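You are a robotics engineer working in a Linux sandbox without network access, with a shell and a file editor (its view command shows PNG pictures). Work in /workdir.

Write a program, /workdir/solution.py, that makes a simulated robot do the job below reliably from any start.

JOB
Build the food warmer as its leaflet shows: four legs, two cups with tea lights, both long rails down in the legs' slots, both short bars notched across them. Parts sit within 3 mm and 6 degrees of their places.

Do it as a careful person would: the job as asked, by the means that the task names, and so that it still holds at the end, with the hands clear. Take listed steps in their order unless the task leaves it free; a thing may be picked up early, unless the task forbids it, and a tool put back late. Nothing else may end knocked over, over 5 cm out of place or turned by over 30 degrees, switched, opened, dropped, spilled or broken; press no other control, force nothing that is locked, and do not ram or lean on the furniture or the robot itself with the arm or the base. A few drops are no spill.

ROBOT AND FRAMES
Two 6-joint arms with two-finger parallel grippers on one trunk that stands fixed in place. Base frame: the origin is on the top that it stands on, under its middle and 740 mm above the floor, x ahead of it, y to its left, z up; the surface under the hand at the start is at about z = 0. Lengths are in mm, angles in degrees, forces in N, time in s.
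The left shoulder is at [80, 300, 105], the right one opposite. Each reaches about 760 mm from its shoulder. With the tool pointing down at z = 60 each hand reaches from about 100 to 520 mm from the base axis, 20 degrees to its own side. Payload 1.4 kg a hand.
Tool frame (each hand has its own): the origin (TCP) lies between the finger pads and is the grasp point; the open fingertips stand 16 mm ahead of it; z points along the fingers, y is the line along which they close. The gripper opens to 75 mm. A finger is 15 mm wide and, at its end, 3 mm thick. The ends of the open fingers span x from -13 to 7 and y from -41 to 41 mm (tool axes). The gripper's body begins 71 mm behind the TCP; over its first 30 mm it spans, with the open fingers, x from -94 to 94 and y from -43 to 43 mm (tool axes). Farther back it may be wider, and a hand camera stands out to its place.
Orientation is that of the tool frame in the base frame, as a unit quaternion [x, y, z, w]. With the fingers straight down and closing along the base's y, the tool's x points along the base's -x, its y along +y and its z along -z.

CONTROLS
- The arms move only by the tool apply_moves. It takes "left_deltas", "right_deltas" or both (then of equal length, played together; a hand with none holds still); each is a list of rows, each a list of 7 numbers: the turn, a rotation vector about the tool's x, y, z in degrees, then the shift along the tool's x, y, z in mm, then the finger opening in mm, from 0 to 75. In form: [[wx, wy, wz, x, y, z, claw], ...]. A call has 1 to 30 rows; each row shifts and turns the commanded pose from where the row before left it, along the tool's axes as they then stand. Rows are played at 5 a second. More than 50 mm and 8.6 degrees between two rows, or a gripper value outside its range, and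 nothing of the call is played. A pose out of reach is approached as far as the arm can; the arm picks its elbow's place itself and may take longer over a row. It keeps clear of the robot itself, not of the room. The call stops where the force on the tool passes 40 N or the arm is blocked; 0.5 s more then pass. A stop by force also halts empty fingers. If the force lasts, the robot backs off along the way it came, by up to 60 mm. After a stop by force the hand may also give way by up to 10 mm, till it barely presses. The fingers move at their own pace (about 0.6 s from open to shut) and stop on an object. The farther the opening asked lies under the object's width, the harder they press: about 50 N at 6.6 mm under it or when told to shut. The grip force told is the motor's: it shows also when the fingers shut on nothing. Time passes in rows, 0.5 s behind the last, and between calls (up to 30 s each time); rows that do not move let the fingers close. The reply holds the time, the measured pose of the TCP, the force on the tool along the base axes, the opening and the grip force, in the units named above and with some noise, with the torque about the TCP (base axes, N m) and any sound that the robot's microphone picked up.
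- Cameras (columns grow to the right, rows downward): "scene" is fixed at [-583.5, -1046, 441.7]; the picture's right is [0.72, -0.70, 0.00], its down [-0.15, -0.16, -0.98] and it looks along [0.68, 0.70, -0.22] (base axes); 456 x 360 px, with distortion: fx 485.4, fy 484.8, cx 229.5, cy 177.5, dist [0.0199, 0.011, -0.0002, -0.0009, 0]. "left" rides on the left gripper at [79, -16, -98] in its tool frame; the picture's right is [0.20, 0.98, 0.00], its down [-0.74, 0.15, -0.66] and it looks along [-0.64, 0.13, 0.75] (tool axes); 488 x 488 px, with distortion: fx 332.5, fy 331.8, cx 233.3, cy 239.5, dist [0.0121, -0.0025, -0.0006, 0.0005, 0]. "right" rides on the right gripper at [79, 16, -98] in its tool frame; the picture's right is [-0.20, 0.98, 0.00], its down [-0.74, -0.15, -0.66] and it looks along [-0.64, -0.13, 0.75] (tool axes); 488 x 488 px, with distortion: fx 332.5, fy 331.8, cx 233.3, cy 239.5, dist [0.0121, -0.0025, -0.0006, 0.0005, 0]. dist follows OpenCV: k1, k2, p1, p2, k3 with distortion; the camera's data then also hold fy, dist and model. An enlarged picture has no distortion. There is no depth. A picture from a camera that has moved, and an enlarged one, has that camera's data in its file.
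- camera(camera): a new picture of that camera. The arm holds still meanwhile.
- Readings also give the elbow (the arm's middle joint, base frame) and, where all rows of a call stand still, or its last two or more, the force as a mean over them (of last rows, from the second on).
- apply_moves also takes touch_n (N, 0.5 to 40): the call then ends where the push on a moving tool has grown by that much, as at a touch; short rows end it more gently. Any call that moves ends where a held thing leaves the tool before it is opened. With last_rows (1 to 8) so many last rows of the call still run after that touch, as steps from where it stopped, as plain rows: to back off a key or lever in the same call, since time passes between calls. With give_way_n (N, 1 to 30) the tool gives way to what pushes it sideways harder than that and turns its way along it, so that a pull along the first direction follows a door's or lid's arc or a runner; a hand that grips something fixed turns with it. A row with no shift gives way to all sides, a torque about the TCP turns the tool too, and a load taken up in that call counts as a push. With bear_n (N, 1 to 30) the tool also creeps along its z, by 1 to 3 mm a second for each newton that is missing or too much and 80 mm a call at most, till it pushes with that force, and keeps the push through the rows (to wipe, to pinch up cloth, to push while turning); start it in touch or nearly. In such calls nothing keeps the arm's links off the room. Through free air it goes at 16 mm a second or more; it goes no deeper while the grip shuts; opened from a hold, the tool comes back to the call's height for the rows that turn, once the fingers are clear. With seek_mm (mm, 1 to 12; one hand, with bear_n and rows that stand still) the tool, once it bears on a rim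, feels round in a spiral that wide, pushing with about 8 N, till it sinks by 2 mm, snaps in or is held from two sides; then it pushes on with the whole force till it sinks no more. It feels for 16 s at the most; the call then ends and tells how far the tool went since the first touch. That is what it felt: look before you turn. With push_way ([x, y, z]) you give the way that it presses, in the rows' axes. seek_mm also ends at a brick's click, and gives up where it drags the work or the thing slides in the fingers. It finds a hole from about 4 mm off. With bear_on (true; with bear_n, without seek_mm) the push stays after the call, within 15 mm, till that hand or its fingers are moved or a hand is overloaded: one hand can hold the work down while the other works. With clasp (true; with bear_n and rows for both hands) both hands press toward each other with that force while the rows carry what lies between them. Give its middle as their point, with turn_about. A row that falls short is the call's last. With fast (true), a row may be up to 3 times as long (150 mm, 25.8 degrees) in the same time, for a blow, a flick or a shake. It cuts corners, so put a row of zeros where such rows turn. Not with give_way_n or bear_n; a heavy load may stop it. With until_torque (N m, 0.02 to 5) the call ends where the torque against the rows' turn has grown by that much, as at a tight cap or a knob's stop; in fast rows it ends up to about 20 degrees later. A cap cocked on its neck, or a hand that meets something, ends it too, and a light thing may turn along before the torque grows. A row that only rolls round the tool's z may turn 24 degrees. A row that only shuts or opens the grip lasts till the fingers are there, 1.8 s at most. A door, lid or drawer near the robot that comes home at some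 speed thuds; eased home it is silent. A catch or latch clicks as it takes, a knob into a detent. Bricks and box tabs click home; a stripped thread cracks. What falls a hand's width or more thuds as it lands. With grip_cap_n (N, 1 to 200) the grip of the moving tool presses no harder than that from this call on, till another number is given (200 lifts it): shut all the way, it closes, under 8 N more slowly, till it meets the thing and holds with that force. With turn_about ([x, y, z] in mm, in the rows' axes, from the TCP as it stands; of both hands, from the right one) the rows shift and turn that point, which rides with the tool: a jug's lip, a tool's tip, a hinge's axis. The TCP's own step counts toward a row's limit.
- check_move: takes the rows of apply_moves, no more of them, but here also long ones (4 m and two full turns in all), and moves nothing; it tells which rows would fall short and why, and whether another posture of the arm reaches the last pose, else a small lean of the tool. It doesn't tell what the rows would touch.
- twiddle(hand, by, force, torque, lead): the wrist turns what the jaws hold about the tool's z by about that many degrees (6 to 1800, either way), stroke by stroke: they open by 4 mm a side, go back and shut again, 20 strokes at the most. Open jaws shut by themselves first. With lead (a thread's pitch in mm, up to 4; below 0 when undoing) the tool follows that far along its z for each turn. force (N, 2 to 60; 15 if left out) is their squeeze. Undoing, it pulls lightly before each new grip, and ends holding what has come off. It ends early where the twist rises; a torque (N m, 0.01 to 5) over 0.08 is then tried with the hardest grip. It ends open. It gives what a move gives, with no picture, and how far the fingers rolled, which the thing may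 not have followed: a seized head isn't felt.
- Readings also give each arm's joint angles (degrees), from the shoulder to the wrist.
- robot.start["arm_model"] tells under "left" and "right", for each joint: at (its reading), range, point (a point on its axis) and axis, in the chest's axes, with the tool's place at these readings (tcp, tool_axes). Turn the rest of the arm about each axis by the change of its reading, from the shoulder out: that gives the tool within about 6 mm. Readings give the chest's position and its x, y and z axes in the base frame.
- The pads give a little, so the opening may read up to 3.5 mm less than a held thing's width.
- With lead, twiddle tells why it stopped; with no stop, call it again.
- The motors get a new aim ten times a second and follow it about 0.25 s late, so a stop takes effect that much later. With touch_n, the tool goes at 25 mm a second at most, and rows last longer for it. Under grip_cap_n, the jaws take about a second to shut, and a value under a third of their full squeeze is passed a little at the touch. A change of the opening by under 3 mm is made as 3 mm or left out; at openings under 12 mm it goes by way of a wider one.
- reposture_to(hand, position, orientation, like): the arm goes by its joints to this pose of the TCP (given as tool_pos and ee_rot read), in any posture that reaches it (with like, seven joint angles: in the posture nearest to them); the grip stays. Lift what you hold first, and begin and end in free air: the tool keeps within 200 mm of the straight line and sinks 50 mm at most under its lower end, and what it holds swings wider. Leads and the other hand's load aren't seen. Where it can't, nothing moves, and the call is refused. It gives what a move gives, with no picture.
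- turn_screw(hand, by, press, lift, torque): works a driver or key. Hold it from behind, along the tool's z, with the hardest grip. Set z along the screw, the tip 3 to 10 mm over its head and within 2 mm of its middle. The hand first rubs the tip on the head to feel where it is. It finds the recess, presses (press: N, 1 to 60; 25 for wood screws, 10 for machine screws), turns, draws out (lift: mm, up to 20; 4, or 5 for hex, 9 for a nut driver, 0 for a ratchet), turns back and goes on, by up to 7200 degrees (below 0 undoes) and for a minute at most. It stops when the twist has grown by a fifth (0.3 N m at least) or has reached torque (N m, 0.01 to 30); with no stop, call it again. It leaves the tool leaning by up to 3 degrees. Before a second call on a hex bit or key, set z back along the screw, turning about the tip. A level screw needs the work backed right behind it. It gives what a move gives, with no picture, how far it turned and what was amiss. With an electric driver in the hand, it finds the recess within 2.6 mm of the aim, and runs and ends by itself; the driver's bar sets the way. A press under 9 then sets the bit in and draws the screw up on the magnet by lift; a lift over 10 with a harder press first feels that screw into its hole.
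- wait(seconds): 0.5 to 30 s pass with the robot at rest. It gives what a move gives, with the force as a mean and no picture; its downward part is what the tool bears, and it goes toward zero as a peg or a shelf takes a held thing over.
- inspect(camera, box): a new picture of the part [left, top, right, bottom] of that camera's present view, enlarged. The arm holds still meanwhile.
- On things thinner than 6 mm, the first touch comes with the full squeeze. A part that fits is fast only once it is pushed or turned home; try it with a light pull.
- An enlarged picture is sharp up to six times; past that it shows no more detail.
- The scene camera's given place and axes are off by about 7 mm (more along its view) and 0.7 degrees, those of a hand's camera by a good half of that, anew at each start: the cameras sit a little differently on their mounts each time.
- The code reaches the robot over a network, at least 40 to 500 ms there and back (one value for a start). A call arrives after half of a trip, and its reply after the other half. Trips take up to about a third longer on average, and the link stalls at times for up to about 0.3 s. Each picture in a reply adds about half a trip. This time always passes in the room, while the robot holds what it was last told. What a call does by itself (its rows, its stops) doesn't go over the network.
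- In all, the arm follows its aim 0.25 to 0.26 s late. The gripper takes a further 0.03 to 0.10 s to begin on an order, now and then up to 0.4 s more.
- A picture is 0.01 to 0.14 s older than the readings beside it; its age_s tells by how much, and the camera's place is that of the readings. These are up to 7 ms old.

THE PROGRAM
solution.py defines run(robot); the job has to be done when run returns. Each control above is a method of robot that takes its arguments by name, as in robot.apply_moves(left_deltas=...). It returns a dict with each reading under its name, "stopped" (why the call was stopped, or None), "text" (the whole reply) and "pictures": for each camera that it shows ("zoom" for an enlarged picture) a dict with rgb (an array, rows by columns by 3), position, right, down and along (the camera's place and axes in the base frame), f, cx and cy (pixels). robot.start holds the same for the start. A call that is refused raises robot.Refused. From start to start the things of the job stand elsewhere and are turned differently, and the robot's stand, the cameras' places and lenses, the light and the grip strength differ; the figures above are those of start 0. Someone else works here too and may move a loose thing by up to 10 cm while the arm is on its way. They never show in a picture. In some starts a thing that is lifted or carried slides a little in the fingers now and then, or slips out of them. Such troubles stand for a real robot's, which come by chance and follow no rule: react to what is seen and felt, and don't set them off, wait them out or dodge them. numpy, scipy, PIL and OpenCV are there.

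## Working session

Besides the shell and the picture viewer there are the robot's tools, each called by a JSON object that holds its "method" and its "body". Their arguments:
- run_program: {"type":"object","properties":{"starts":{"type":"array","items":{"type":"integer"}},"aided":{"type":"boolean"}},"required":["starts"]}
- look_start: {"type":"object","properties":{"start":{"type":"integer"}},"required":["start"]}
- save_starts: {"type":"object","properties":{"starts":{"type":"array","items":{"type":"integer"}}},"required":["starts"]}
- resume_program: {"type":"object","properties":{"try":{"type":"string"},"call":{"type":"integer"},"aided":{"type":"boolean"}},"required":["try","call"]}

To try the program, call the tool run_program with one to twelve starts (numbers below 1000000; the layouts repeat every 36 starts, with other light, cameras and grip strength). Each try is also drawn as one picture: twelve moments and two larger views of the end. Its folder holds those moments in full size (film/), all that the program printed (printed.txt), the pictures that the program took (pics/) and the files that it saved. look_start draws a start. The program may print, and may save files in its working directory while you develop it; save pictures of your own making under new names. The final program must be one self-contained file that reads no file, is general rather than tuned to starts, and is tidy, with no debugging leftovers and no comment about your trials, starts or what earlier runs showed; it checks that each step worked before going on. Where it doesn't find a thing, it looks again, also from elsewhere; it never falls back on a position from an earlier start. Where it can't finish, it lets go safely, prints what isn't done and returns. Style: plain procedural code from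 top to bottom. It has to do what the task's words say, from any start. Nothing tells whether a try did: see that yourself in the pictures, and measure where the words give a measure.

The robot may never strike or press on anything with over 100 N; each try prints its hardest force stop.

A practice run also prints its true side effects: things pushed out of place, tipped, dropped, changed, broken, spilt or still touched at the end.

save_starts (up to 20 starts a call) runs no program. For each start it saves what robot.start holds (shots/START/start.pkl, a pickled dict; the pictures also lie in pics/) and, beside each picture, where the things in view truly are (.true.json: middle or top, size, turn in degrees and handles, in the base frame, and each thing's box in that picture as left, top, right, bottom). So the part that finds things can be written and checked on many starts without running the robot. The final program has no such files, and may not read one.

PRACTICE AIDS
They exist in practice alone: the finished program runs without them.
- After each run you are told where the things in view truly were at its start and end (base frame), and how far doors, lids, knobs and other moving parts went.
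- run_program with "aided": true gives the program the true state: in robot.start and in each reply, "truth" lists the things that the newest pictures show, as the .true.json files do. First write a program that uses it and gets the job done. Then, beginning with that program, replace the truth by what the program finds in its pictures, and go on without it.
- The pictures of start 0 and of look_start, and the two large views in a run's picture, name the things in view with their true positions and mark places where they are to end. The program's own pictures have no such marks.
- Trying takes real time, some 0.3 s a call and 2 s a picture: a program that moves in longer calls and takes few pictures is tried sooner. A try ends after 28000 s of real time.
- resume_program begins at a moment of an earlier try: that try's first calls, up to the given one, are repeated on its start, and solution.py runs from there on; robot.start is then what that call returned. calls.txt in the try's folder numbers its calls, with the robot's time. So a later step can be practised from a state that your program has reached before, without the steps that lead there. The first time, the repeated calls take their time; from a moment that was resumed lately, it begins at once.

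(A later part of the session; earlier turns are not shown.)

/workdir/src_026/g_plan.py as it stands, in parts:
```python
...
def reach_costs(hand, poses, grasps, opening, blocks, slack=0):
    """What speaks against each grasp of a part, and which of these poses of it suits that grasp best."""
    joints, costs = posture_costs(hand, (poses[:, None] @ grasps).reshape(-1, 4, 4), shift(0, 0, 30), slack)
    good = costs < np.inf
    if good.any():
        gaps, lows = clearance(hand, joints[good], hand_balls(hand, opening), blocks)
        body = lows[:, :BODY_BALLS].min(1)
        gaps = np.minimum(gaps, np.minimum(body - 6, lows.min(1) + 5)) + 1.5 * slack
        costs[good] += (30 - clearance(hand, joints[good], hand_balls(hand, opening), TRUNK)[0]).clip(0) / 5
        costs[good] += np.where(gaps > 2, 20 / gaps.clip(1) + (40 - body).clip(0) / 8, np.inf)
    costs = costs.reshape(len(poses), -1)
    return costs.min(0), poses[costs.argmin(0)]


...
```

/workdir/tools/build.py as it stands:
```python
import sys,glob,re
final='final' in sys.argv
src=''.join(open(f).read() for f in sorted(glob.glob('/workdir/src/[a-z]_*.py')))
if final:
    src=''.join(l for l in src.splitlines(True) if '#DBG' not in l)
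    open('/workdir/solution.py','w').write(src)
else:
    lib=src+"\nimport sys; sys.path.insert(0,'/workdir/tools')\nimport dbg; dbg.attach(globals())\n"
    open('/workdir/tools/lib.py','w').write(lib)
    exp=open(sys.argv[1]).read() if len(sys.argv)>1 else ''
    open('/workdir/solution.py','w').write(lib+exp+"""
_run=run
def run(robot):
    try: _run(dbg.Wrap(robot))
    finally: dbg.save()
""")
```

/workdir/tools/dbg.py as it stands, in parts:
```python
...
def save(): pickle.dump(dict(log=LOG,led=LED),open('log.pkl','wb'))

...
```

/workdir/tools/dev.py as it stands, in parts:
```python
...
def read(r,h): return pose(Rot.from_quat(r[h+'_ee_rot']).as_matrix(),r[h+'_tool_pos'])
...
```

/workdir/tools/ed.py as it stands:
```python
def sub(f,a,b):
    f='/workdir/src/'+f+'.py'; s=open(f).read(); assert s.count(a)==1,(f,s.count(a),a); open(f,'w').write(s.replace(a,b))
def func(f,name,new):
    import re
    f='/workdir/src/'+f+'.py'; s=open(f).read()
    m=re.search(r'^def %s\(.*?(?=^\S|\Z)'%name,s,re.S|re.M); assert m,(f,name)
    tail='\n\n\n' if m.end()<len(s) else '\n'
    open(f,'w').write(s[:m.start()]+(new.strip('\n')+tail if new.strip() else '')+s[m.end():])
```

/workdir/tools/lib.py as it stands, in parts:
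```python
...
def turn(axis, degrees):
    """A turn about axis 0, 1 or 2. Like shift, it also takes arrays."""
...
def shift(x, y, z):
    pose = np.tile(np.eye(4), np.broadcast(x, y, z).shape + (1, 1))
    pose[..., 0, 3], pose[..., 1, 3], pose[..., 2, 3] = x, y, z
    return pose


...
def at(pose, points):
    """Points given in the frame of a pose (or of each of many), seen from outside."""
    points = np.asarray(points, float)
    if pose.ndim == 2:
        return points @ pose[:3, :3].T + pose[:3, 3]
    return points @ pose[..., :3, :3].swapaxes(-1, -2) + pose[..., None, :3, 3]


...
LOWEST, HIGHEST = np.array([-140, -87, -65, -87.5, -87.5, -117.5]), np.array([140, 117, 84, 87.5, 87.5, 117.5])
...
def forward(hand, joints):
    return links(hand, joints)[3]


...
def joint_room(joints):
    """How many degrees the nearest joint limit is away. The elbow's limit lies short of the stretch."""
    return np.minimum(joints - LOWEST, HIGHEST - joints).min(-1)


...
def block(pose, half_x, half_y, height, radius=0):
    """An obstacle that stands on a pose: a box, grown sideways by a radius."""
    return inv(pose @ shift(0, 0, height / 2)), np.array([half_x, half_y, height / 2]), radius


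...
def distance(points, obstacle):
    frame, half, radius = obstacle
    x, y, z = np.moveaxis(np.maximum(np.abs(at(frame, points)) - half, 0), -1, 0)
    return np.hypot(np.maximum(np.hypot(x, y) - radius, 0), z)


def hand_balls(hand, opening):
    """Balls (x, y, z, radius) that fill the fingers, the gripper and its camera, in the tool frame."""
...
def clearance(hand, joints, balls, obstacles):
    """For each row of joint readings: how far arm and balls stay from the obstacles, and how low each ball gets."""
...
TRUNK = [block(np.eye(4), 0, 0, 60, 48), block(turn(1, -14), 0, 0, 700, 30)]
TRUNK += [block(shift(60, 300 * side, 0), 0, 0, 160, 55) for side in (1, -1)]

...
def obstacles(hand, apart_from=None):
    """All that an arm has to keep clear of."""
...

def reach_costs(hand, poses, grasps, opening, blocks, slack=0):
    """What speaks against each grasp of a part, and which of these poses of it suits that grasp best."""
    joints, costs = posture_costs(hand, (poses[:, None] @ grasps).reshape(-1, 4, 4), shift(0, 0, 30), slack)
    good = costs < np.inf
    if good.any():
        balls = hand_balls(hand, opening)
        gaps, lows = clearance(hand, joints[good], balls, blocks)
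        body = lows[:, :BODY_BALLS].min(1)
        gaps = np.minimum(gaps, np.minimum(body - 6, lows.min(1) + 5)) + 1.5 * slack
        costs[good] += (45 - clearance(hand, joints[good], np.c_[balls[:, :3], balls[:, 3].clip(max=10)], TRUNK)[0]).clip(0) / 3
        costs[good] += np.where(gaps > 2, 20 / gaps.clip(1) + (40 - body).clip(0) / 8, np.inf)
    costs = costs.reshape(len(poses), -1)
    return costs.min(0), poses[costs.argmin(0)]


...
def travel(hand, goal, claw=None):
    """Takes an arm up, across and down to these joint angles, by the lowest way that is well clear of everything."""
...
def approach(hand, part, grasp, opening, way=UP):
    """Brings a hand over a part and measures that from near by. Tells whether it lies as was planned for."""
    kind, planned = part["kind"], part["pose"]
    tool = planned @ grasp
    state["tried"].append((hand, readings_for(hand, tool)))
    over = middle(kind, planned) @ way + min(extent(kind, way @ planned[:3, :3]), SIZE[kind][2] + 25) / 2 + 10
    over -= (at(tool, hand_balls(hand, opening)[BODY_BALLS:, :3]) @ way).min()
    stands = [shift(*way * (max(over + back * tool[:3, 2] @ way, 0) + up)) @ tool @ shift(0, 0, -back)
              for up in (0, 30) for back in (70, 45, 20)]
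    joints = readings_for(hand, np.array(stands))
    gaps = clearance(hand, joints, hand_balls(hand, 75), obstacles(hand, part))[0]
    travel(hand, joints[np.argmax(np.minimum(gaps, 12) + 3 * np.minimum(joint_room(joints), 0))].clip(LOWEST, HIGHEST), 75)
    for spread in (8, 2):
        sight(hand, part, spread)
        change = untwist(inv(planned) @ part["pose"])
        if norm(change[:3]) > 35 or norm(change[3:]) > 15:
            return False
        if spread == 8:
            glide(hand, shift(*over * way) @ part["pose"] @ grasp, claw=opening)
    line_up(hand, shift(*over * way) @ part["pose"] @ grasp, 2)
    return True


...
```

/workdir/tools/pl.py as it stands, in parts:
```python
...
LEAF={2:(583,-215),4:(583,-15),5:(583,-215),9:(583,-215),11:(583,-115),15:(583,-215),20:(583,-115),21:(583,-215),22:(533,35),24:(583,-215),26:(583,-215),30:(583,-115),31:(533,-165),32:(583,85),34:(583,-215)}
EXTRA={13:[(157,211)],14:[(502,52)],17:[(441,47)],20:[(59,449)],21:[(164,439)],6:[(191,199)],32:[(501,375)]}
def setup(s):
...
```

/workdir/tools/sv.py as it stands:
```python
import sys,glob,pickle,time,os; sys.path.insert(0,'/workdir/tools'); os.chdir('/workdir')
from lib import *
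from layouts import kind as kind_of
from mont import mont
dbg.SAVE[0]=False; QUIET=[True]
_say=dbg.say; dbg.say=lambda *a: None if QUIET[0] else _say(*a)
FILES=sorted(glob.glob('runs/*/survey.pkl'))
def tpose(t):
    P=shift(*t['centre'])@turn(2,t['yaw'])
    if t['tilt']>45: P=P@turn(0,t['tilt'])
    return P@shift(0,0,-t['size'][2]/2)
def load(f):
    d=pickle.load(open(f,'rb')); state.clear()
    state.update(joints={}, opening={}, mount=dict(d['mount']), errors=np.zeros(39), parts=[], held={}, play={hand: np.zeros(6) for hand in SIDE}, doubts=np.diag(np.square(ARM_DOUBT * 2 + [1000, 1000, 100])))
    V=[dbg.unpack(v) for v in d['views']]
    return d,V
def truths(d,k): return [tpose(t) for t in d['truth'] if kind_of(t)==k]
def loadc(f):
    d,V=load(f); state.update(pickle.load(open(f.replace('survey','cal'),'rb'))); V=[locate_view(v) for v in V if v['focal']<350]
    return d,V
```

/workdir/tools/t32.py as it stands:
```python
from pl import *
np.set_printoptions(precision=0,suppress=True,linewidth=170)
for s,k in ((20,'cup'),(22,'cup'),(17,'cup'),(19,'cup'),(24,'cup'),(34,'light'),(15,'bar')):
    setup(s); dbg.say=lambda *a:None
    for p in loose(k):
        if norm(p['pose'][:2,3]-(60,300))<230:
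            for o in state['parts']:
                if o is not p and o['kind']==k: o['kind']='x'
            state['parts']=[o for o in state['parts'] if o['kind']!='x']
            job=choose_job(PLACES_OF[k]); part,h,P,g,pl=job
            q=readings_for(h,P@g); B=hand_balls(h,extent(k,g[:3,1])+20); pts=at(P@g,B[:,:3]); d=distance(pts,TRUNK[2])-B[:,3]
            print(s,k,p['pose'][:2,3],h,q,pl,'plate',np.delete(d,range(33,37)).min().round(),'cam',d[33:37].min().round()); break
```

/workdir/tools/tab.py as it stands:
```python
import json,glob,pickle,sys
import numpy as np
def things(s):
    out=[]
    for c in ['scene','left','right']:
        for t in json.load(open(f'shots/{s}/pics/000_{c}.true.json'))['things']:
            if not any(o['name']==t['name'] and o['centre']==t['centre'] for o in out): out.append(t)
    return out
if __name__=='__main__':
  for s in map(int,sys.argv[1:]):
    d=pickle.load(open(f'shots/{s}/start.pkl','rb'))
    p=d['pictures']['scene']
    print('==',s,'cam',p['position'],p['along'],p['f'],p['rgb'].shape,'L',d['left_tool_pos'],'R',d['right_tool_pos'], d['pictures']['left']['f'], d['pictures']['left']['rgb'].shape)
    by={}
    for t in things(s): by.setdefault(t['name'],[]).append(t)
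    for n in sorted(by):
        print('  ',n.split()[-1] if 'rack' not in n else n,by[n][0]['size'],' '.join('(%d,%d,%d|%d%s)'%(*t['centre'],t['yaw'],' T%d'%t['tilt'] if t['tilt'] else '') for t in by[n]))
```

```bash
cd /workdir && sed -i 's/17:\[(441,47)\]/17:[(230,263)]/' tools/pl.py; for s in 19 22; do grep -E "jobs cup|travel left|gripped cup|TROUBLE|sight" runs/026_start$s/dbg.txt | head -24 | cut -c1-170 | tail -17; done; cat tools/rd.py
```

```text
[ 83  275s] jobs cup [('left', 0, np.float64(4.1)), ('left', 1, np.float64(4.1))]
[ 83  275s] travel left gap 30 0 1 0 [ 13.22 -11.02  31.74  59.26   0.35  -3.42]
[ 86  290s] sight 0.90 cup(305,355) e[12. -3.  1.] y0 t0
[ 89  295s] sight 0.88 cup(305,355) e[12. -3.  1.] y0 t0
[ 91  297s] gripped cup 45.60
[ 92  300s] travel left gap 30 6 1 5 [-33.43  35.8  -23.59  67.62   0.53  -5.27]
[114  335s] jobs cup [('left', 1, np.float64(8.2))]
[114  335s] travel left gap 30 3 1 4 [ 25.2   -4.3   34.15  83.55  -8.34 -20.21]
[119  341s] sight 0.77 cup(167,297) e[ 8. -0.  4.] y0 t1
[122  345s] sight 0.88 cup(168,296) e[ 9. -1.  3.] y0 t1
[124  347s] gripped cup 45.60
[125  350s] travel left gap 30 4 1 3 [-55.15  29.08  -6.93  75.85  19.71  77.03]
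[145  388s] travel left gap 30 0 1 0 [-11.16 -20.76  37.28  64.9    5.84 -27.28]
[148  393s] sight 0.86 light(262,268) e[ 9. -3.  2.] y0 t0
[151  397s] sight 0.01 light(262,267) e[ 9. -4.  1.] y0 t180
[151  397s] TROUBLE a light is no longer where it was
[151  398s] travel left gap 30 1 1 0 [  60.  -12.  -18.   76.  -36. -108.]
[ 83  256s] jobs cup [('left', 0, np.float64(4.1)), ('left', 1, np.float64(4.2))]
[ 83  257s] travel left gap 30 0 1 0 [85.28 21.81 -5.88 57.69  4.59 -4.32]
[ 86  274s] sight 0.88 cup(81,708) e[-16.   3.   4.] y0 t1
[ 89  280s] sight 0.86 cup(82,708) e[-15.   3.   3.] y0 t1
[ 93  284s] gripped cup 45.60
[ 94  287s] travel left gap 30 6 1 5 [18.82 -6.99 29.24 52.19  0.51 10.87]
[114  321s] jobs cup [('left', 0, np.float64(9.4))]
[114  321s] travel left gap 30 7 1 5 [ 19.01 -30.91  36.86  82.08   3.51 -40.86]
[119  327s] sight 0.82 cup(162,315) e[-10.   2.   1.] y0 t0
[120  328s] TROUBLE the left arm did not get through: it fell short
[120  328s] travel left gap 30 10 1 0 [  60.  -12.  -18.   76.  -36. -108.]
[123  332s] jobs cup [('left', 0, np.float64(11.8))]
[123  332s] travel left gap 30 0 1 7 [ 25.68 -23.8   41.01  77.01  -0.25 -34.02]
[127  338s] sight 0.84 cup(161,315) e[-11.   2.   1.] y0 t0
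[130  342s] sight 0.85 cup(161,315) e[-11.   2.   1.] y0 t0
[133  345s] gripped cup 45.60
[134  347s] travel left gap 30 8 1 6 [  8.95  28.33 -10.38  76.82   5.62  16.1 ]
import sys,pickle,numpy as np
np.set_printoptions(precision=1,suppress=True,linewidth=170)
L=pickle.load(open(f'runs/{sys.argv[1]}/log.pkl','rb'))['log']; h=sys.argv[2]
W=set()
for a in sys.argv[3:]:
    x,_,y=a.partition('-'); W|=set(range(int(x),int(y or x)+1))
for e in L:
    if e['call'] in W:
        r=e['r']; print(e['call'],'q',e['q'][h],'aim-q',e['aim'][h]-e['q'][h],'p',np.array(r[h+'_tool_pos']).round(),'F',np.array(r[h+'_wrist_force']).round(),'op',r[h+'_opening'],(r['stopped'] or '')[:0], 'STOP' if r['stopped'] else '')
```

```bash
cd /workdir && python tools/rd.py 026_start19 left 122-125; python tools/rd.py 026_start22 left 119-120 130-133; cat > tools/t33.py <<'E'
from pl import *
np.set_printoptions(precision=0,suppress=True,linewidth=170)
# gaps (in reading space) of all logged postures of the left arm to its own shoulder
import glob
for r,calls in (('026_start19',(123,124)),('026_start22',(120,131,132,133)),('026_start20',(96,104,111,118)),('026_start15',(563,))):
    L=pickle.load(open(f'runs/{r}/log.pkl','rb'))['log']
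    for e in L:
        if e['call'] in calls:
          for nm in ('q','aim'):
            q=e[nm]['left']; B=hand_balls('left',e['r']['left_opening']); pts=at(forward('left',q),B[:,:3]); d=distance(pts,TRUNK[2])-B[:,3]; dd=d.copy(); dd[33:37]=999
            loc=at(inv(shift(60,300,0)@turn(2,q[0])),pts)
            print(r,e['call'],nm,q,'plate',dd.min().round(),dd.argmin(),loc[dd.argmin()],'cam',d[33:37].min().round(),loc[36])
E
cd tools; python t33.py
```

```text
123 q [ 21.5  -2.7  48.   68.5  -9.3 -23.5] aim-q [-0.4  0.9  0.8 -1.5  1.2 -0.8] p [160. 292.  38.] F [0. 1. 2.] op 66.7  
124 q [ 21.6  -2.8  48.1  68.4  -9.4 -23.6] aim-q [ 0.1 -0.  -0.4 -0.2  0.2  0.2] p [161. 292.  38.] F [-0. -0. -0.] op 45.6  
125 q [ 21.4  -7.3  42.8  77.1  -9.5 -23.8] aim-q [ 0.3 -0.6 -1.4  1.7  0.3  0.4] p [163. 292.  72.] F [-0. -0. -3.] op 45.6  
120 q [ 19.4 -31.1  52.4  67.2   3.4 -40.6] aim-q [ 0.2  1.   3.  -4.   1.2  0.3] p [167. 318.  56.] F [-0. -1.  3.] op 67.0  
131 q [ 24.3 -22.1  55.9  60.4  -0.2 -35.6] aim-q [ 0.3  0.5  1.  -1.4  0.8  0.6] p [166. 319.  26.] F [ 0. -1.  2.] op 67.2  
132 q [ 23.7 -21.4  55.8  60.5  -0.2 -35.7] aim-q [-0.3  0.6  0.5 -0.9  0.7  0.4] p [165. 318.  26.] F [-1.  1.  2.] op 67.2  
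133 q [ 23.8 -21.5  55.8  60.7  -0.3 -35.7] aim-q [-0.1 -0.2 -0.1 -0.2  0.2 -0.1] p [165. 318.  26.] F [-1. -1.  0.] op 45.6  
026_start19 123 q [ 22.  -3.  48.  68.  -9. -24.] plate 11.0 47 [ 65. -18.  28.] cam 25.0 [ 72. -74. 175.]
026_start19 123 aim [ 21.  -2.  49.  67.  -8. -24.] plate 10.0 47 [ 64. -15.  22.] cam 24.0 [ 72. -75. 168.]
026_start19 124 q [ 22.  -3.  48.  68.  -9. -24.] plate 18.0 47 [ 70. -27.  28.] cam 25.0 [ 72. -75. 175.]
026_start19 124 aim [ 22.  -3.  48.  68.  -9. -23.] plate 20.0 47 [ 72. -26.  27.] cam 25.0 [ 73. -74. 175.]
026_start22 120 q [ 19. -31.  52.  67.   3. -41.] plate 14.0 131 [ 79.  15. 107.] cam 25.0 [ 49. -93. 162.]
026_start22 120 aim [ 20. -30.  55.  63.   5. -40.] plate 16.0 131 [81. 18. 92.] cam 23.0 [ 50. -92. 145.]
026_start22 131 q [ 24. -22.  56.  60.  -0. -36.] plate 20.0 131 [85. 13. 78.] cam 22.0 [ 52. -89. 143.]
026_start22 131 aim [ 25. -22.  57.  59.   1. -35.] plate 19.0 131 [84. 15. 73.] cam 19.0 [ 50. -87. 136.]
026_start22 132 q [ 24. -21.  56.  61.  -0. -36.] plate 19.0 131 [85. 13. 77.] cam 22.0 [ 53. -89. 142.]
026_start22 132 aim [ 23. -21.  56.  60.   1. -35.] plate 20.0 119 [83. 12. 58.] cam 21.0 [ 52. -88. 138.]
026_start22 133 q [ 24. -22.  56.  61.  -0. -36.] plate 24.0 131 [91.  4. 77.] cam 22.0 [ 53. -89. 143.]
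026_start22 133 aim [ 24. -22.  56.  60.  -0. -36.] plate 26.0 29 [91.  2. 99.] cam 23.0 [ 53. -89. 143.]
026_start20 96 q [ 89. -33.  49.  66.  11. -44.] plate 31.0 131 [ 93.  27. 123.] cam 30.0 [ 66. -89. 160.]
026_start20 96 aim [ 89. -31.  55.  55.  11. -44.] plate 47.0 29 [112.  12. 112.] cam 40.0 [ 81. -90. 128.]
026_start20 104 q [ 93. -33.  47.  68. -12.  64.] plate 34.0 132 [100.  -9. 129.] cam 44.0 [ 80.  96. 168.]
026_start20 104 aim [ 89. -30.  54.  58. -11.  59.] plate 41.0 132 [107. -11.  93.] cam 40.0 [ 79.  91. 133.]
026_start20 111 q [ 84. -30.  45.  74.  14. -96.] plate 35.0 127 [100.  15. 136.] cam 100.0 [ 173. -111.  170.]
026_start20 111 aim [ 90. -28.  52.  64.  15. -90.] plate 39.0 129 [105.   7.  97.] cam 95.0 [ 165. -112.  132.]
026_start20 118 q [ 82. -29.  48.  71.  -7.  98.] plate 35.0 126 [100. -14. 125.] cam 89.0 [147. 124. 172.]
026_start20 118 aim [ 81. -28.  53.  64.  -8.  96.] plate 36.0 128 [103.  -3.  96.] cam 84.0 [143. 122. 142.]
026_start15 563 q [-52. -23.  51.  41.  -1.   4.] plate 114.0 32 [192.  -0. 211.] cam 7.0 [ 88.  -9. 119.]
026_start15 563 aim [-51. -24.  51.  44.  -2.   5.] plate 107.0 26 [171. -16. 114.] cam -4.0 [ 77.  -7. 124.]
```

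```bash
cd /workdir && python -c "
from PIL import Image
im=Image.open('runs/026_start20/film/05_327s.png'); print(im.size); im=im.resize((im.width*2,im.height*2),Image.LANCZOS) if im.width<700 else im; im.save('pics/m.png')"; sed -n 94,97p runs/026_start20/calls.txt | cut -c1-200; python - <<'E'
import pickle
L=pickle.load(open('/workdir/runs/026_start20/log.pkl','rb'))['log']
for e in L:
    if e['call'] in (93,96): print(e['r']['text'][:900]); print(e.keys())
E
```

```text
(640, 400)
94 218.2 s camera
95 218.5 s inspect
96 221.4 s apply_moves
97 222.8 s apply_moves
time: 218.1
left_tool_pos: [76.4, 437.3, 96.1]
left_ee_rot: [0.914, -0.384, -0.11, -0.061]
left_wrist_force: [-1.4, 1.4, 2.5]
left_mean force: [-0.66, 2.13, 2.26]
left_ft_torque: [-0.07, 0.02, -0.07]
left_opening: 74.9
left_gripper_force: 0.0
left_joint angles: [-84.9, -34.6, 0.0, 134.2, 69.7, 99.9, 48.6]
left_elbow: [47.9, 171.0, 321.9]
right_tool_pos: [315.7, -478.3, 417.1]
right_ee_rot: [0.863, 0.21, 0.409, 0.208]
right_wrist_force: [-0.4, 0.4, -0.7]
right_mean force: [-0.18, 0.58, -1.03]
right_ft_torque: [0.01, -0.01, 0.04]
right_opening: 74.9
right_gripper_force: 0.0
right_joint angles: [-60.0, -12.0, 0.0, 71.4, 76.6, 53.6, 107.7]
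right_elbow: [43.0, -270.2, 363.0]
left joints allow a turn about the tool's z of: [50.0, -60.0]
chest position: [0.0, 0.1, 105.0]
chest axes: [[1.0, 0.0, 0.0], [0.0, 1.0, 0.0], [0.0, 0.0, 1.0]]
dict_keys(['call', 'aim', 'q', 'r'])
time: 221.4
left_tool_pos: [59.6, 429.5, 72.1]
left_ee_rot: [0.913, -0.389, -0.118, -0.027]
left_wrist_force: [-0.9, -0.1, 5.8]
left_mean force: [4.07, -1.74, 31.24]
left_ft_torque: [-0.16, 0.17, -0.04]
left_opening: 67.0
left_gripper_force: 0.7
left_joint angles: [-88.9, -33.5, 0.0, 139.1, 66.3, 101.4, 44.1]
left_elbow: [58.0, 173.9, 324.8]
right_tool_pos: [315.6, -478.2, 417.2]
right_ee_rot: [0.863, 0.21, 0.409, 0.208]
right_wrist_force: [-0.2, -0.2, -0.6]
right_mean force: [-0.39, 0.01, -2.25]
right_ft_torque: [0.01, 0.0, 0.01]
right_opening: 74.9
right_gripper_force: 0.0
right_joint angles: [-60.0, -12.0, 0.0, 71.4, 76.6, 53.6, 107.7]
right_elbow: [43.0, -270.2, 363.0]
left joints allow a turn about the tool's z of: [40.0, 0.0]
chest position: [0.0, 0.1, 105.0]
chest axes: [[1.0, 0.0, 0.0], [0.0, 1.0, 0.0], [0.0, 0.0, 1.0]]
stops so far: 1, the hardest at 40 N
stopped in row 8 (left 
dict_keys(['call', 'aim', 'q', 'r'])
```

View /workdir/pics/m.png

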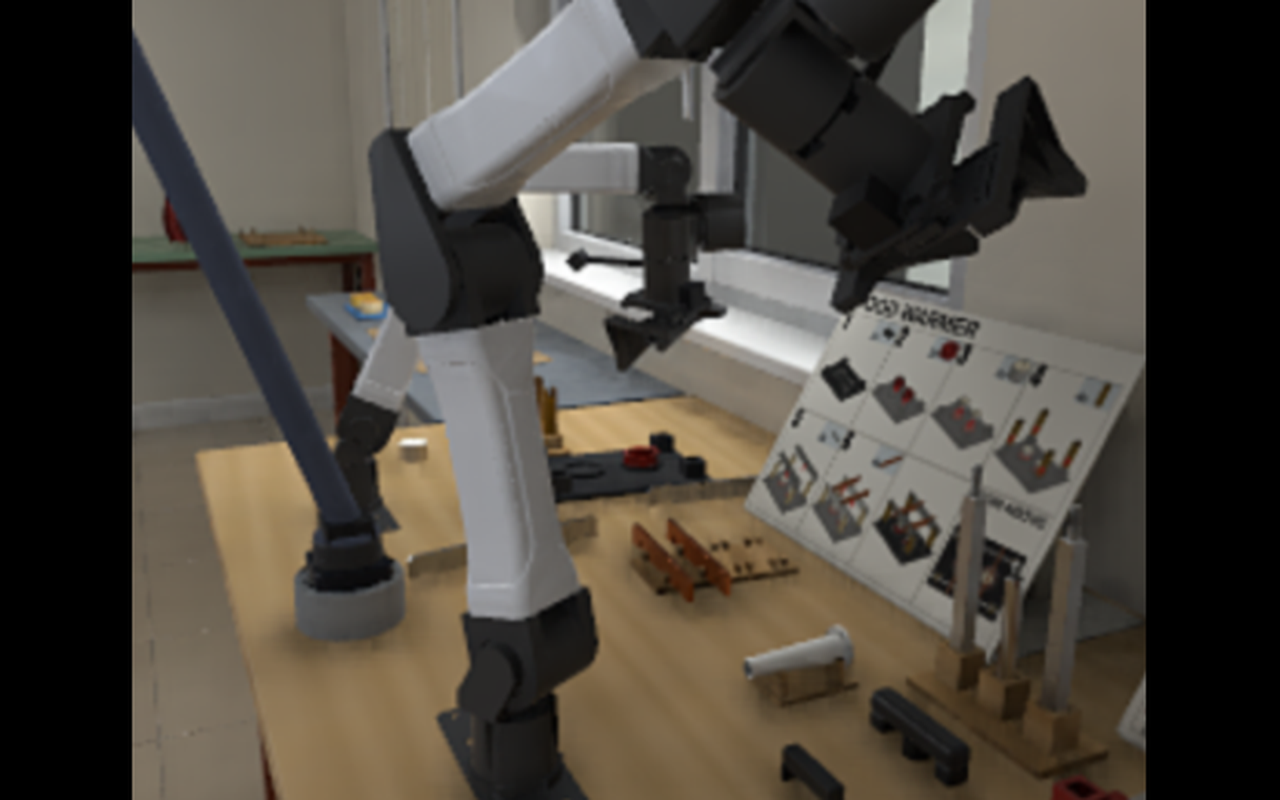

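```bash
cd /workdir && cat > tools/t31.py <<'E'
from mapfit import *
np.set_printoptions(precision=0,suppress=True,linewidth=170)
def pts(q,op):
    B=hand_balls('left',op); return at(forward('left',q),B[:,:3])-(60,300,0), B[:,3].clip(max=10)
def tr(q,op):
    B=hand_balls('left',op); P=at(forward('left',q),B[:,:3]); return min((distance(P,b)-B[:,3]).min() for b in TRUNK[:2])
Q=[(qb,c) for w,why,ok,qb,c in D if w=='foot' and why and 'body' in why and tr(qb,c)>90]
Bd=[pts(*x) for x in Q]
Ok=[pts(q,c) for w,why,ok,qb,c in D if w=='foot' for q in ok[:-1] if tr(q,c)>90]
def arr(L): return np.array([b[0] for b in L]),np.array([b[1] for b in L])
Bd,Ok=arr(Bd),arr(Ok); R=[]
for r,h,hx,hy in itertools.product((45,55,65,75,85),(130,160,190),(0,),(0,15,30,45)):
    bl=block(np.eye(4),hx,hy,h,r)
    def g(P,S): return (distance(P,bl)-S).min(1)
    b,o=g(*Bd),g(*Ok)
    R.append(((b>4).mean()+2*(o<2).mean(),r,h,hx,hy,np.percentile(b,[10,25,50,75,90,97]),(b<4).mean().round(2),(o<2).mean().round(3)))
for x in sorted(R,key=lambda x:x[0])[:8]: print(x[1:5],x[5],x[6],x[7])
bl=block(np.eye(4),0,0,160,55); g=(distance(Bd[0],bl)-Bd[1]).min(1); sw=np.abs([q[0] for q,c in Q]); z=np.array([forward('left',q)[2,3] for q,c in Q])
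for lo,hi in ((0,25),(25,50),(50,75),(75,105),(105,180)):
    m=(sw>=lo)&(sw<hi); print(lo,hi,m.sum(),np.sort(g[m]))
m=(sw>65)&(sw<115)
for i in np.where(m)[0]: 
    P=Bd[0][i]; j=P[:,2].argmin(); print(Q[i][0],Q[i][1],'gap',g[i].round(),'tip',P[j])
E
cd tools && python t31.py
```

```text
(85, 160, 0, 0) [-10. -10.  -5.   1.  16.  31.] 0.82 0.065
(85, 190, 0, 0) [-10. -10.  -7.  -0.  10.  31.] 0.86 0.101
(85, 130, 0, 15) [-10. -10.  -7.   1.  17.  32.] 0.81 0.08
(85, 130, 0, 0) [-10.  -6.  -2.   7.  27.  35.] 0.71 0.036
(75, 160, 0, 15) [-10. -10.  -4.   3.  14.  28.] 0.76 0.063
(75, 130, 0, 30) [-10. -10.  -6.   3.  15.  31.] 0.78 0.075
(85, 160, 0, 15) [-10. -10. -10.  -6.   5.  18.] 0.89 0.127
(75, 160, 0, 30) [-10. -10.  -9.  -0.   9.  16.] 0.85 0.12
0 25 26 [-9.  1.  1.  3.  5.  6. 10. 11. 13. 15. 16. 16. 17. 18. 20. 25. 26. 26. 28. 28. 29. 30. 32. 33. 34. 34.]
25 50 30 [-4. -4. -3.  4.  5.  7. 11. 13. 13. 13. 14. 17. 17. 18. 18. 19. 20. 22. 23. 24. 25. 27. 27. 28. 31. 31. 32. 33. 40. 46.]
50 75 21 [-5.  1.  5.  5.  8.  9. 15. 16. 19. 20. 20. 23. 25. 27. 30. 30. 30. 31. 36. 56. 75.]
75 105 16 [-10.   4.   9.  15.  17.  23.  25.  27.  27.  29.  32.  45.  50.  52.  64.  76.]
105 180 3 [14. 39. 61.]
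[ 82. -35.  61.  55. -17. -70.] 40.0 gap 45.0 tip [ 92. 114.  28.]
[ 98. -52.  46.  81. -14.  92.] 75.0 gap -10.0 tip [-18.  82.  92.]
[-66. -18.  49.  81.  34.  62.] 75.0 gap 15.0 tip [178. -53.  89.]
[ 92. -36.  48.  74.   5. -33.] 75.0 gap 9.0 tip [ 40. 114.  65.]
[ 89. -17.  42.  68.   0.  47.] 75.0 gap 52.0 tip [-50. 182.  52.]
[-104.  -49.   59.   61.   35.   99.] 40.0 gap 27.0 tip [ 100. -149.   97.]
[100. -31.  55.  56. -15.  48.] 75.0 gap 27.0 tip [-45. 170.  26.]
[-66. -33.  43.  82.  -1.  74.] 40.0 gap 19.0 tip [  84. -105.   87.]
[ 73. -19.  58.  44.   3.  73.] 40.0 gap 75.0 tip [ 15. 162. -10.]
[ 74.  -8.  45.  68.  -4. -56.] 20.0 gap 56.0 tip [ 81. 122.  25.]
[  88.  -23.   58.   52.   19. -105.] 20.0 gap 64.0 tip [ -6. 167.  -7.]
[102. -22.  57.  46.   3.  33.] 75.0 gap 17.0 tip [-30. 127.  -4.]
[ 66. -22.  45.  80.  14. -44.] 20.0 gap 16.0 tip [34. 80. 63.]
[ 76. -25.  39.  82.  -7. -25.] 40.0 gap 23.0 tip [39. 87. 95.]
[ 71. -27.  51.  72.   3. -97.] 40.0 gap 30.0 tip [ 82. 127.  36.]
[ 74. -16.  47.  65.  -6.  30.] 20.0 gap 5.0 tip [ 31. 136.  32.]
[-65. -23.  42.  83. -12.  79.] 20.0 gap 30.0 tip [  62. -102.   69.]
[ 87.  -2.  49.  59.  -8. -81.] 20.0 gap 76.0 tip [ 66. 154. -11.]
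[ 69. -37.  49.  50.  17.   8.] 75.0 gap -5.0 tip [ 46. 182.  73.]
[-68. -17.  44.  78.  -2. -25.] 20.0 gap 20.0 tip [   7. -104.   62.]
[ 73. -16.  48.  70.  -1. -75.] 75.0 gap 30.0 tip [ 91. 143.  24.]
[ 87. -20.  43.  63. -39.  17.] 75.0 gap 4.0 tip [ 82. 152.  61.]
[  85.  -18.   53.   59.   21. -107.] 75.0 gap 50.0 tip [  3. 130.   2.]
[-101.  -19.   42.   80.   27.    9.] 20.0 gap 32.0 tip [  56. -108.   88.]
[ 94. -24.  42.  72.   0.   2.] 40.0 gap 29.0 tip [  9. 133.  73.]
[102. -23.  44.  77. -10. -31.] 75.0 gap 15.0 tip [-2. 85. 70.]
[-68. -22.  44.  62.  38.   3.] 40.0 gap 8.0 tip [143. -97.  82.]
[ 80. -50.  55.  67.  19.  82.] 20.0 gap 25.0 tip [-65. 138.  84.]
```

```bash
cd /workdir/tools && python - <<'E'
from ed import *
sub('g_plan','TRUNK += [block(shift(60, 300 * side, 0), 0, 0, 160, 55) for side in (1, -1)]','TRUNK += [block(shift(60, 300 * side, 0), *size) for side in (1, -1) for size in ((0, 0, 160, 55), (36, 100, 20))]')
sub('g_plan','''        balls = hand_balls(hand, opening)
        gaps, lows = clearance(hand, joints[good], balls, blocks)
''','''        gaps, lows = clearance(hand, joints[good], hand_balls(hand, opening), blocks)
''')
sub('g_plan','''        costs[good] += (45 - clearance(hand, joints[good], np.c_[balls[:, :3], balls[:, 3].clip(max=10)], TRUNK)[0]).clip(0) / 3
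        costs[good] += np.where(gaps > 2, 20 / gaps.clip(1) + (40 - body).clip(0) / 8, np.inf)
''','''        costs[good] += np.where(gaps > 2, 20 / gaps.clip(1) + (40 - body).clip(0) / 8, np.inf)
        costs[good] += trunk_costs(hand, joints[good], opening)
''')
sub('g_plan','''def reach_costs(''','''def trunk_costs(hand, joints, opening):
    """What speaks against postures that bring a hand near the robot's own body, from which the robot keeps a wide berth."""
    balls = hand_balls(hand, opening)
    return (45 - clearance(hand, joints, np.c_[balls[:, :3], balls[:, 3].clip(max=10)], TRUNK)[0]).clip(0) / 3


def reach_costs(''')
sub('j_work','''    gaps = clearance(hand, joints, hand_balls(hand, 75), obstacles(hand, part))[0]
    travel(hand, joints[np.argmax(np.minimum(gaps, 12) + 3 * np.minimum(joint_room(joints), 0))].clip(LOWEST, HIGHEST), 75)
''','''    gaps = clearance(hand, joints, hand_balls(hand, 75), obstacles(hand, part))[0]
    merits = np.minimum(gaps, 12) + 3 * np.minimum(joint_room(joints), 0) - trunk_costs(hand, joints, 75)
    travel(hand, joints[merits.argmax()].clip(LOWEST, HIGHEST), 75)
''')
E
cd .. && python tools/build.py exp/plain.py && cd tools && python pl.py > /tmp/pl_b.txt; cat /tmp/pl_b.txt | grep -E "NONE|-[0-9]|[0-9][0-9] .*[a-z][LR][0-9][0-9]"; python t32.py; cat ../exp/plain.py ../exp/drops.py
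```

```text
1 far339 vp[6, 6] cuL5 cuR5 liL7 liL6 leL14 leL5 leL3 leL3 raL3 raR6 baL5 baR4 2s
4 far373 vp[0, 6] cuL5 cuL7 liL6 liL6 leL4 leL4 leL4 leL3 raL11 raL6 baL4 baL5 1s
6 far313 vp[6, 6] cuR5 cuL6 liR6 liL6 leL4 leL3 leL3 leL3 raR3 raR-19 baL3 baR4 5s
10 far351 vp[6, 6] cuL6 cuL6 liR6 liL6 leL4 leL4 leL3 leL3 raR7 raR4 baR4 baL11 2s
11 far395 vp[6, 6] cuL5 cuL5 liL6 liL6 leL4 leL4 leL3 leL2 raL3 raL3 baL6 baL11 1s
12 far340 vp[6, 6] cuL5 cuR6 liL6 liL6 leL4 leL3 leL3 leL2 raR3 raR5 baL5 baR11 2s
13 far334 vp[6, 6] cuL6 cuL8 liL6 liR10 leL6 leL3 leL3 leL3 raR4 raL6 baR5 baR4 2s
14 far300 vp[6, 6] cuL5 cuL5 liR6 liL6 leL4 leL3 leL3 leL3 raR5 raR-21 baR4 baL4 3s
15 far387 vp[6, 6] cuL5 cuL5 liL6 liL6 leL4 leL3 leL3 leL3 raR5 raR3 baL3 baL11 2s
17 far321 vp[6, 6] cuL5 cuL5 liL7 liL6 leL16 leL5 leL3 leL3 raR11 raR3 baL10 baR4 10s
19 far329 vp[6, 6] cuL5 cuL17 liL6 liL6 leL4 leL3 leL3 leL2 raR5 raR4 baL4 baR4 2s
22 far410 vp[6, 6] cuL5 cuL13 liL6 liL8 leL4 leL3 leL3 leL3 raL4 raL5 baL4 baL4 1s
24 far408 vp[6, 6] cuL5 cuL12 liL6 liL6 leL4 leL4 leL3 leL3 raL3 raL6 baL10 baL4 1s
26 far508 vp[6, 6] cuL6 cuL8 liL7 liL6 leL22 leL8 leL3 leL3 raL4 raR-19 baL20 baL6 28s
28 far393 vp[6, 6] cuL5 cup:NONE liL6 light:NONE leL5 leL3 leL3 leL3 raR5 raR5 baR6 baL-29 2s
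31 far419 vp[6, 6] cuL5 cuL5 liL6 liL6 leL4 leL3 leL3 leL3 raL3 raL18 baL4 baL4 9s
32 far329 vp[6, 6] cuL6 cuL5 liL6 liL6 leL4 leL4 leL4 leL3 raL4 raL11 baL4 baL4 1s
34 far328 vp[6, 6] cuL5 cuL5 liL6 liL19 leL4 leL3 leL3 leL3 raL3 raR3 baL3 baL7 2s
35 far384 vp[6, 6] cuL5 cup:NONE liL6 liL6 leL4 leL4 leL3 leL3 raR6 raR6 baR4 baL8 2s
20 cup [ 59. 449.] left [90.  9. 36. 66.  0.  0.] 0 plate 87.0 cam 30.0
22 cup [172. 313.] left [ 19. -26.  58.  58.   0. -34.] 1 plate 21.0 cam 17.0
17 cup [230. 263.] left [-18. -28.  58.  46.  15. -46.] 0 plate 64.0 cam 52.0
19 cup [159. 297.] left [ 18. -23.  57.  61.  -4. -32.] 0 plate 11.0 cam 13.0
24 cup [168. 328.] left [ 30.  -1.  46.  65.  -6. -15.] 1 plate 32.0 cam 12.0
34 light [156. 297.] left [ 18. -24.  56.  63.  -4. -31.] 2 plate 11.0 cam 10.0
15 bar [180. 138.] left [-54.  -6.  42.  48.  -0.   0.] 11 plate 137.0 cam 31.0

PATIENCE = 14

PATIENCE = 16
dbg.HAZARD[:] = 1, 4
```

```bash
cd /workdir/tools && python - <<'E'
from ed import *
sub('g_plan','TRUNK += [block(shift(60, 300 * side, 0), *size) for side in (1, -1) for size in ((0, 0, 160, 55), (36, 100, 20))]',
'TRUNK += [block(shift(60, 300 * side, z), *size) for side in (1, -1) for z, *size in ((0, 36, 100, 20), (55, 0, 0, 105, 55))]')
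s=open('t32.py').read().replace('TRUNK[2]','TRUNK[3]'); open('t32.py','w').write(s)
E
cd .. && python tools/build.py exp/plain.py && cd tools && python t32.py; cd ..; cp -r src src_027
```

```text
20 cup [ 59. 449.] left [90.  9. 36. 66.  0.  0.] 0 plate 95.0 cam 30.0
22 cup [172. 313.] left [ 19. -26.  58.  58.   0. -34.] 1 plate 21.0 cam 17.0
17 cup [230. 263.] left [-18. -28.  58.  46.  15. -46.] 0 plate 64.0 cam 52.0
19 cup [159. 297.] left [ 25.  -7.  52.  64.  -9. -24.] 0 plate 19.0 cam 16.0
24 cup [168. 328.] left [ 37.  -3.  48.  64.  -8. -23.] 1 plate 33.0 cam 23.0
34 light [156. 297.] left [ 24.  -8.  51.  66.  -9. -23.] 2 plate 18.0 cam 13.0
15 bar [180. 138.] left [-54.  -6.  42.  48.  -0.   0.] 11 plate 137.0 cam 31.0
```

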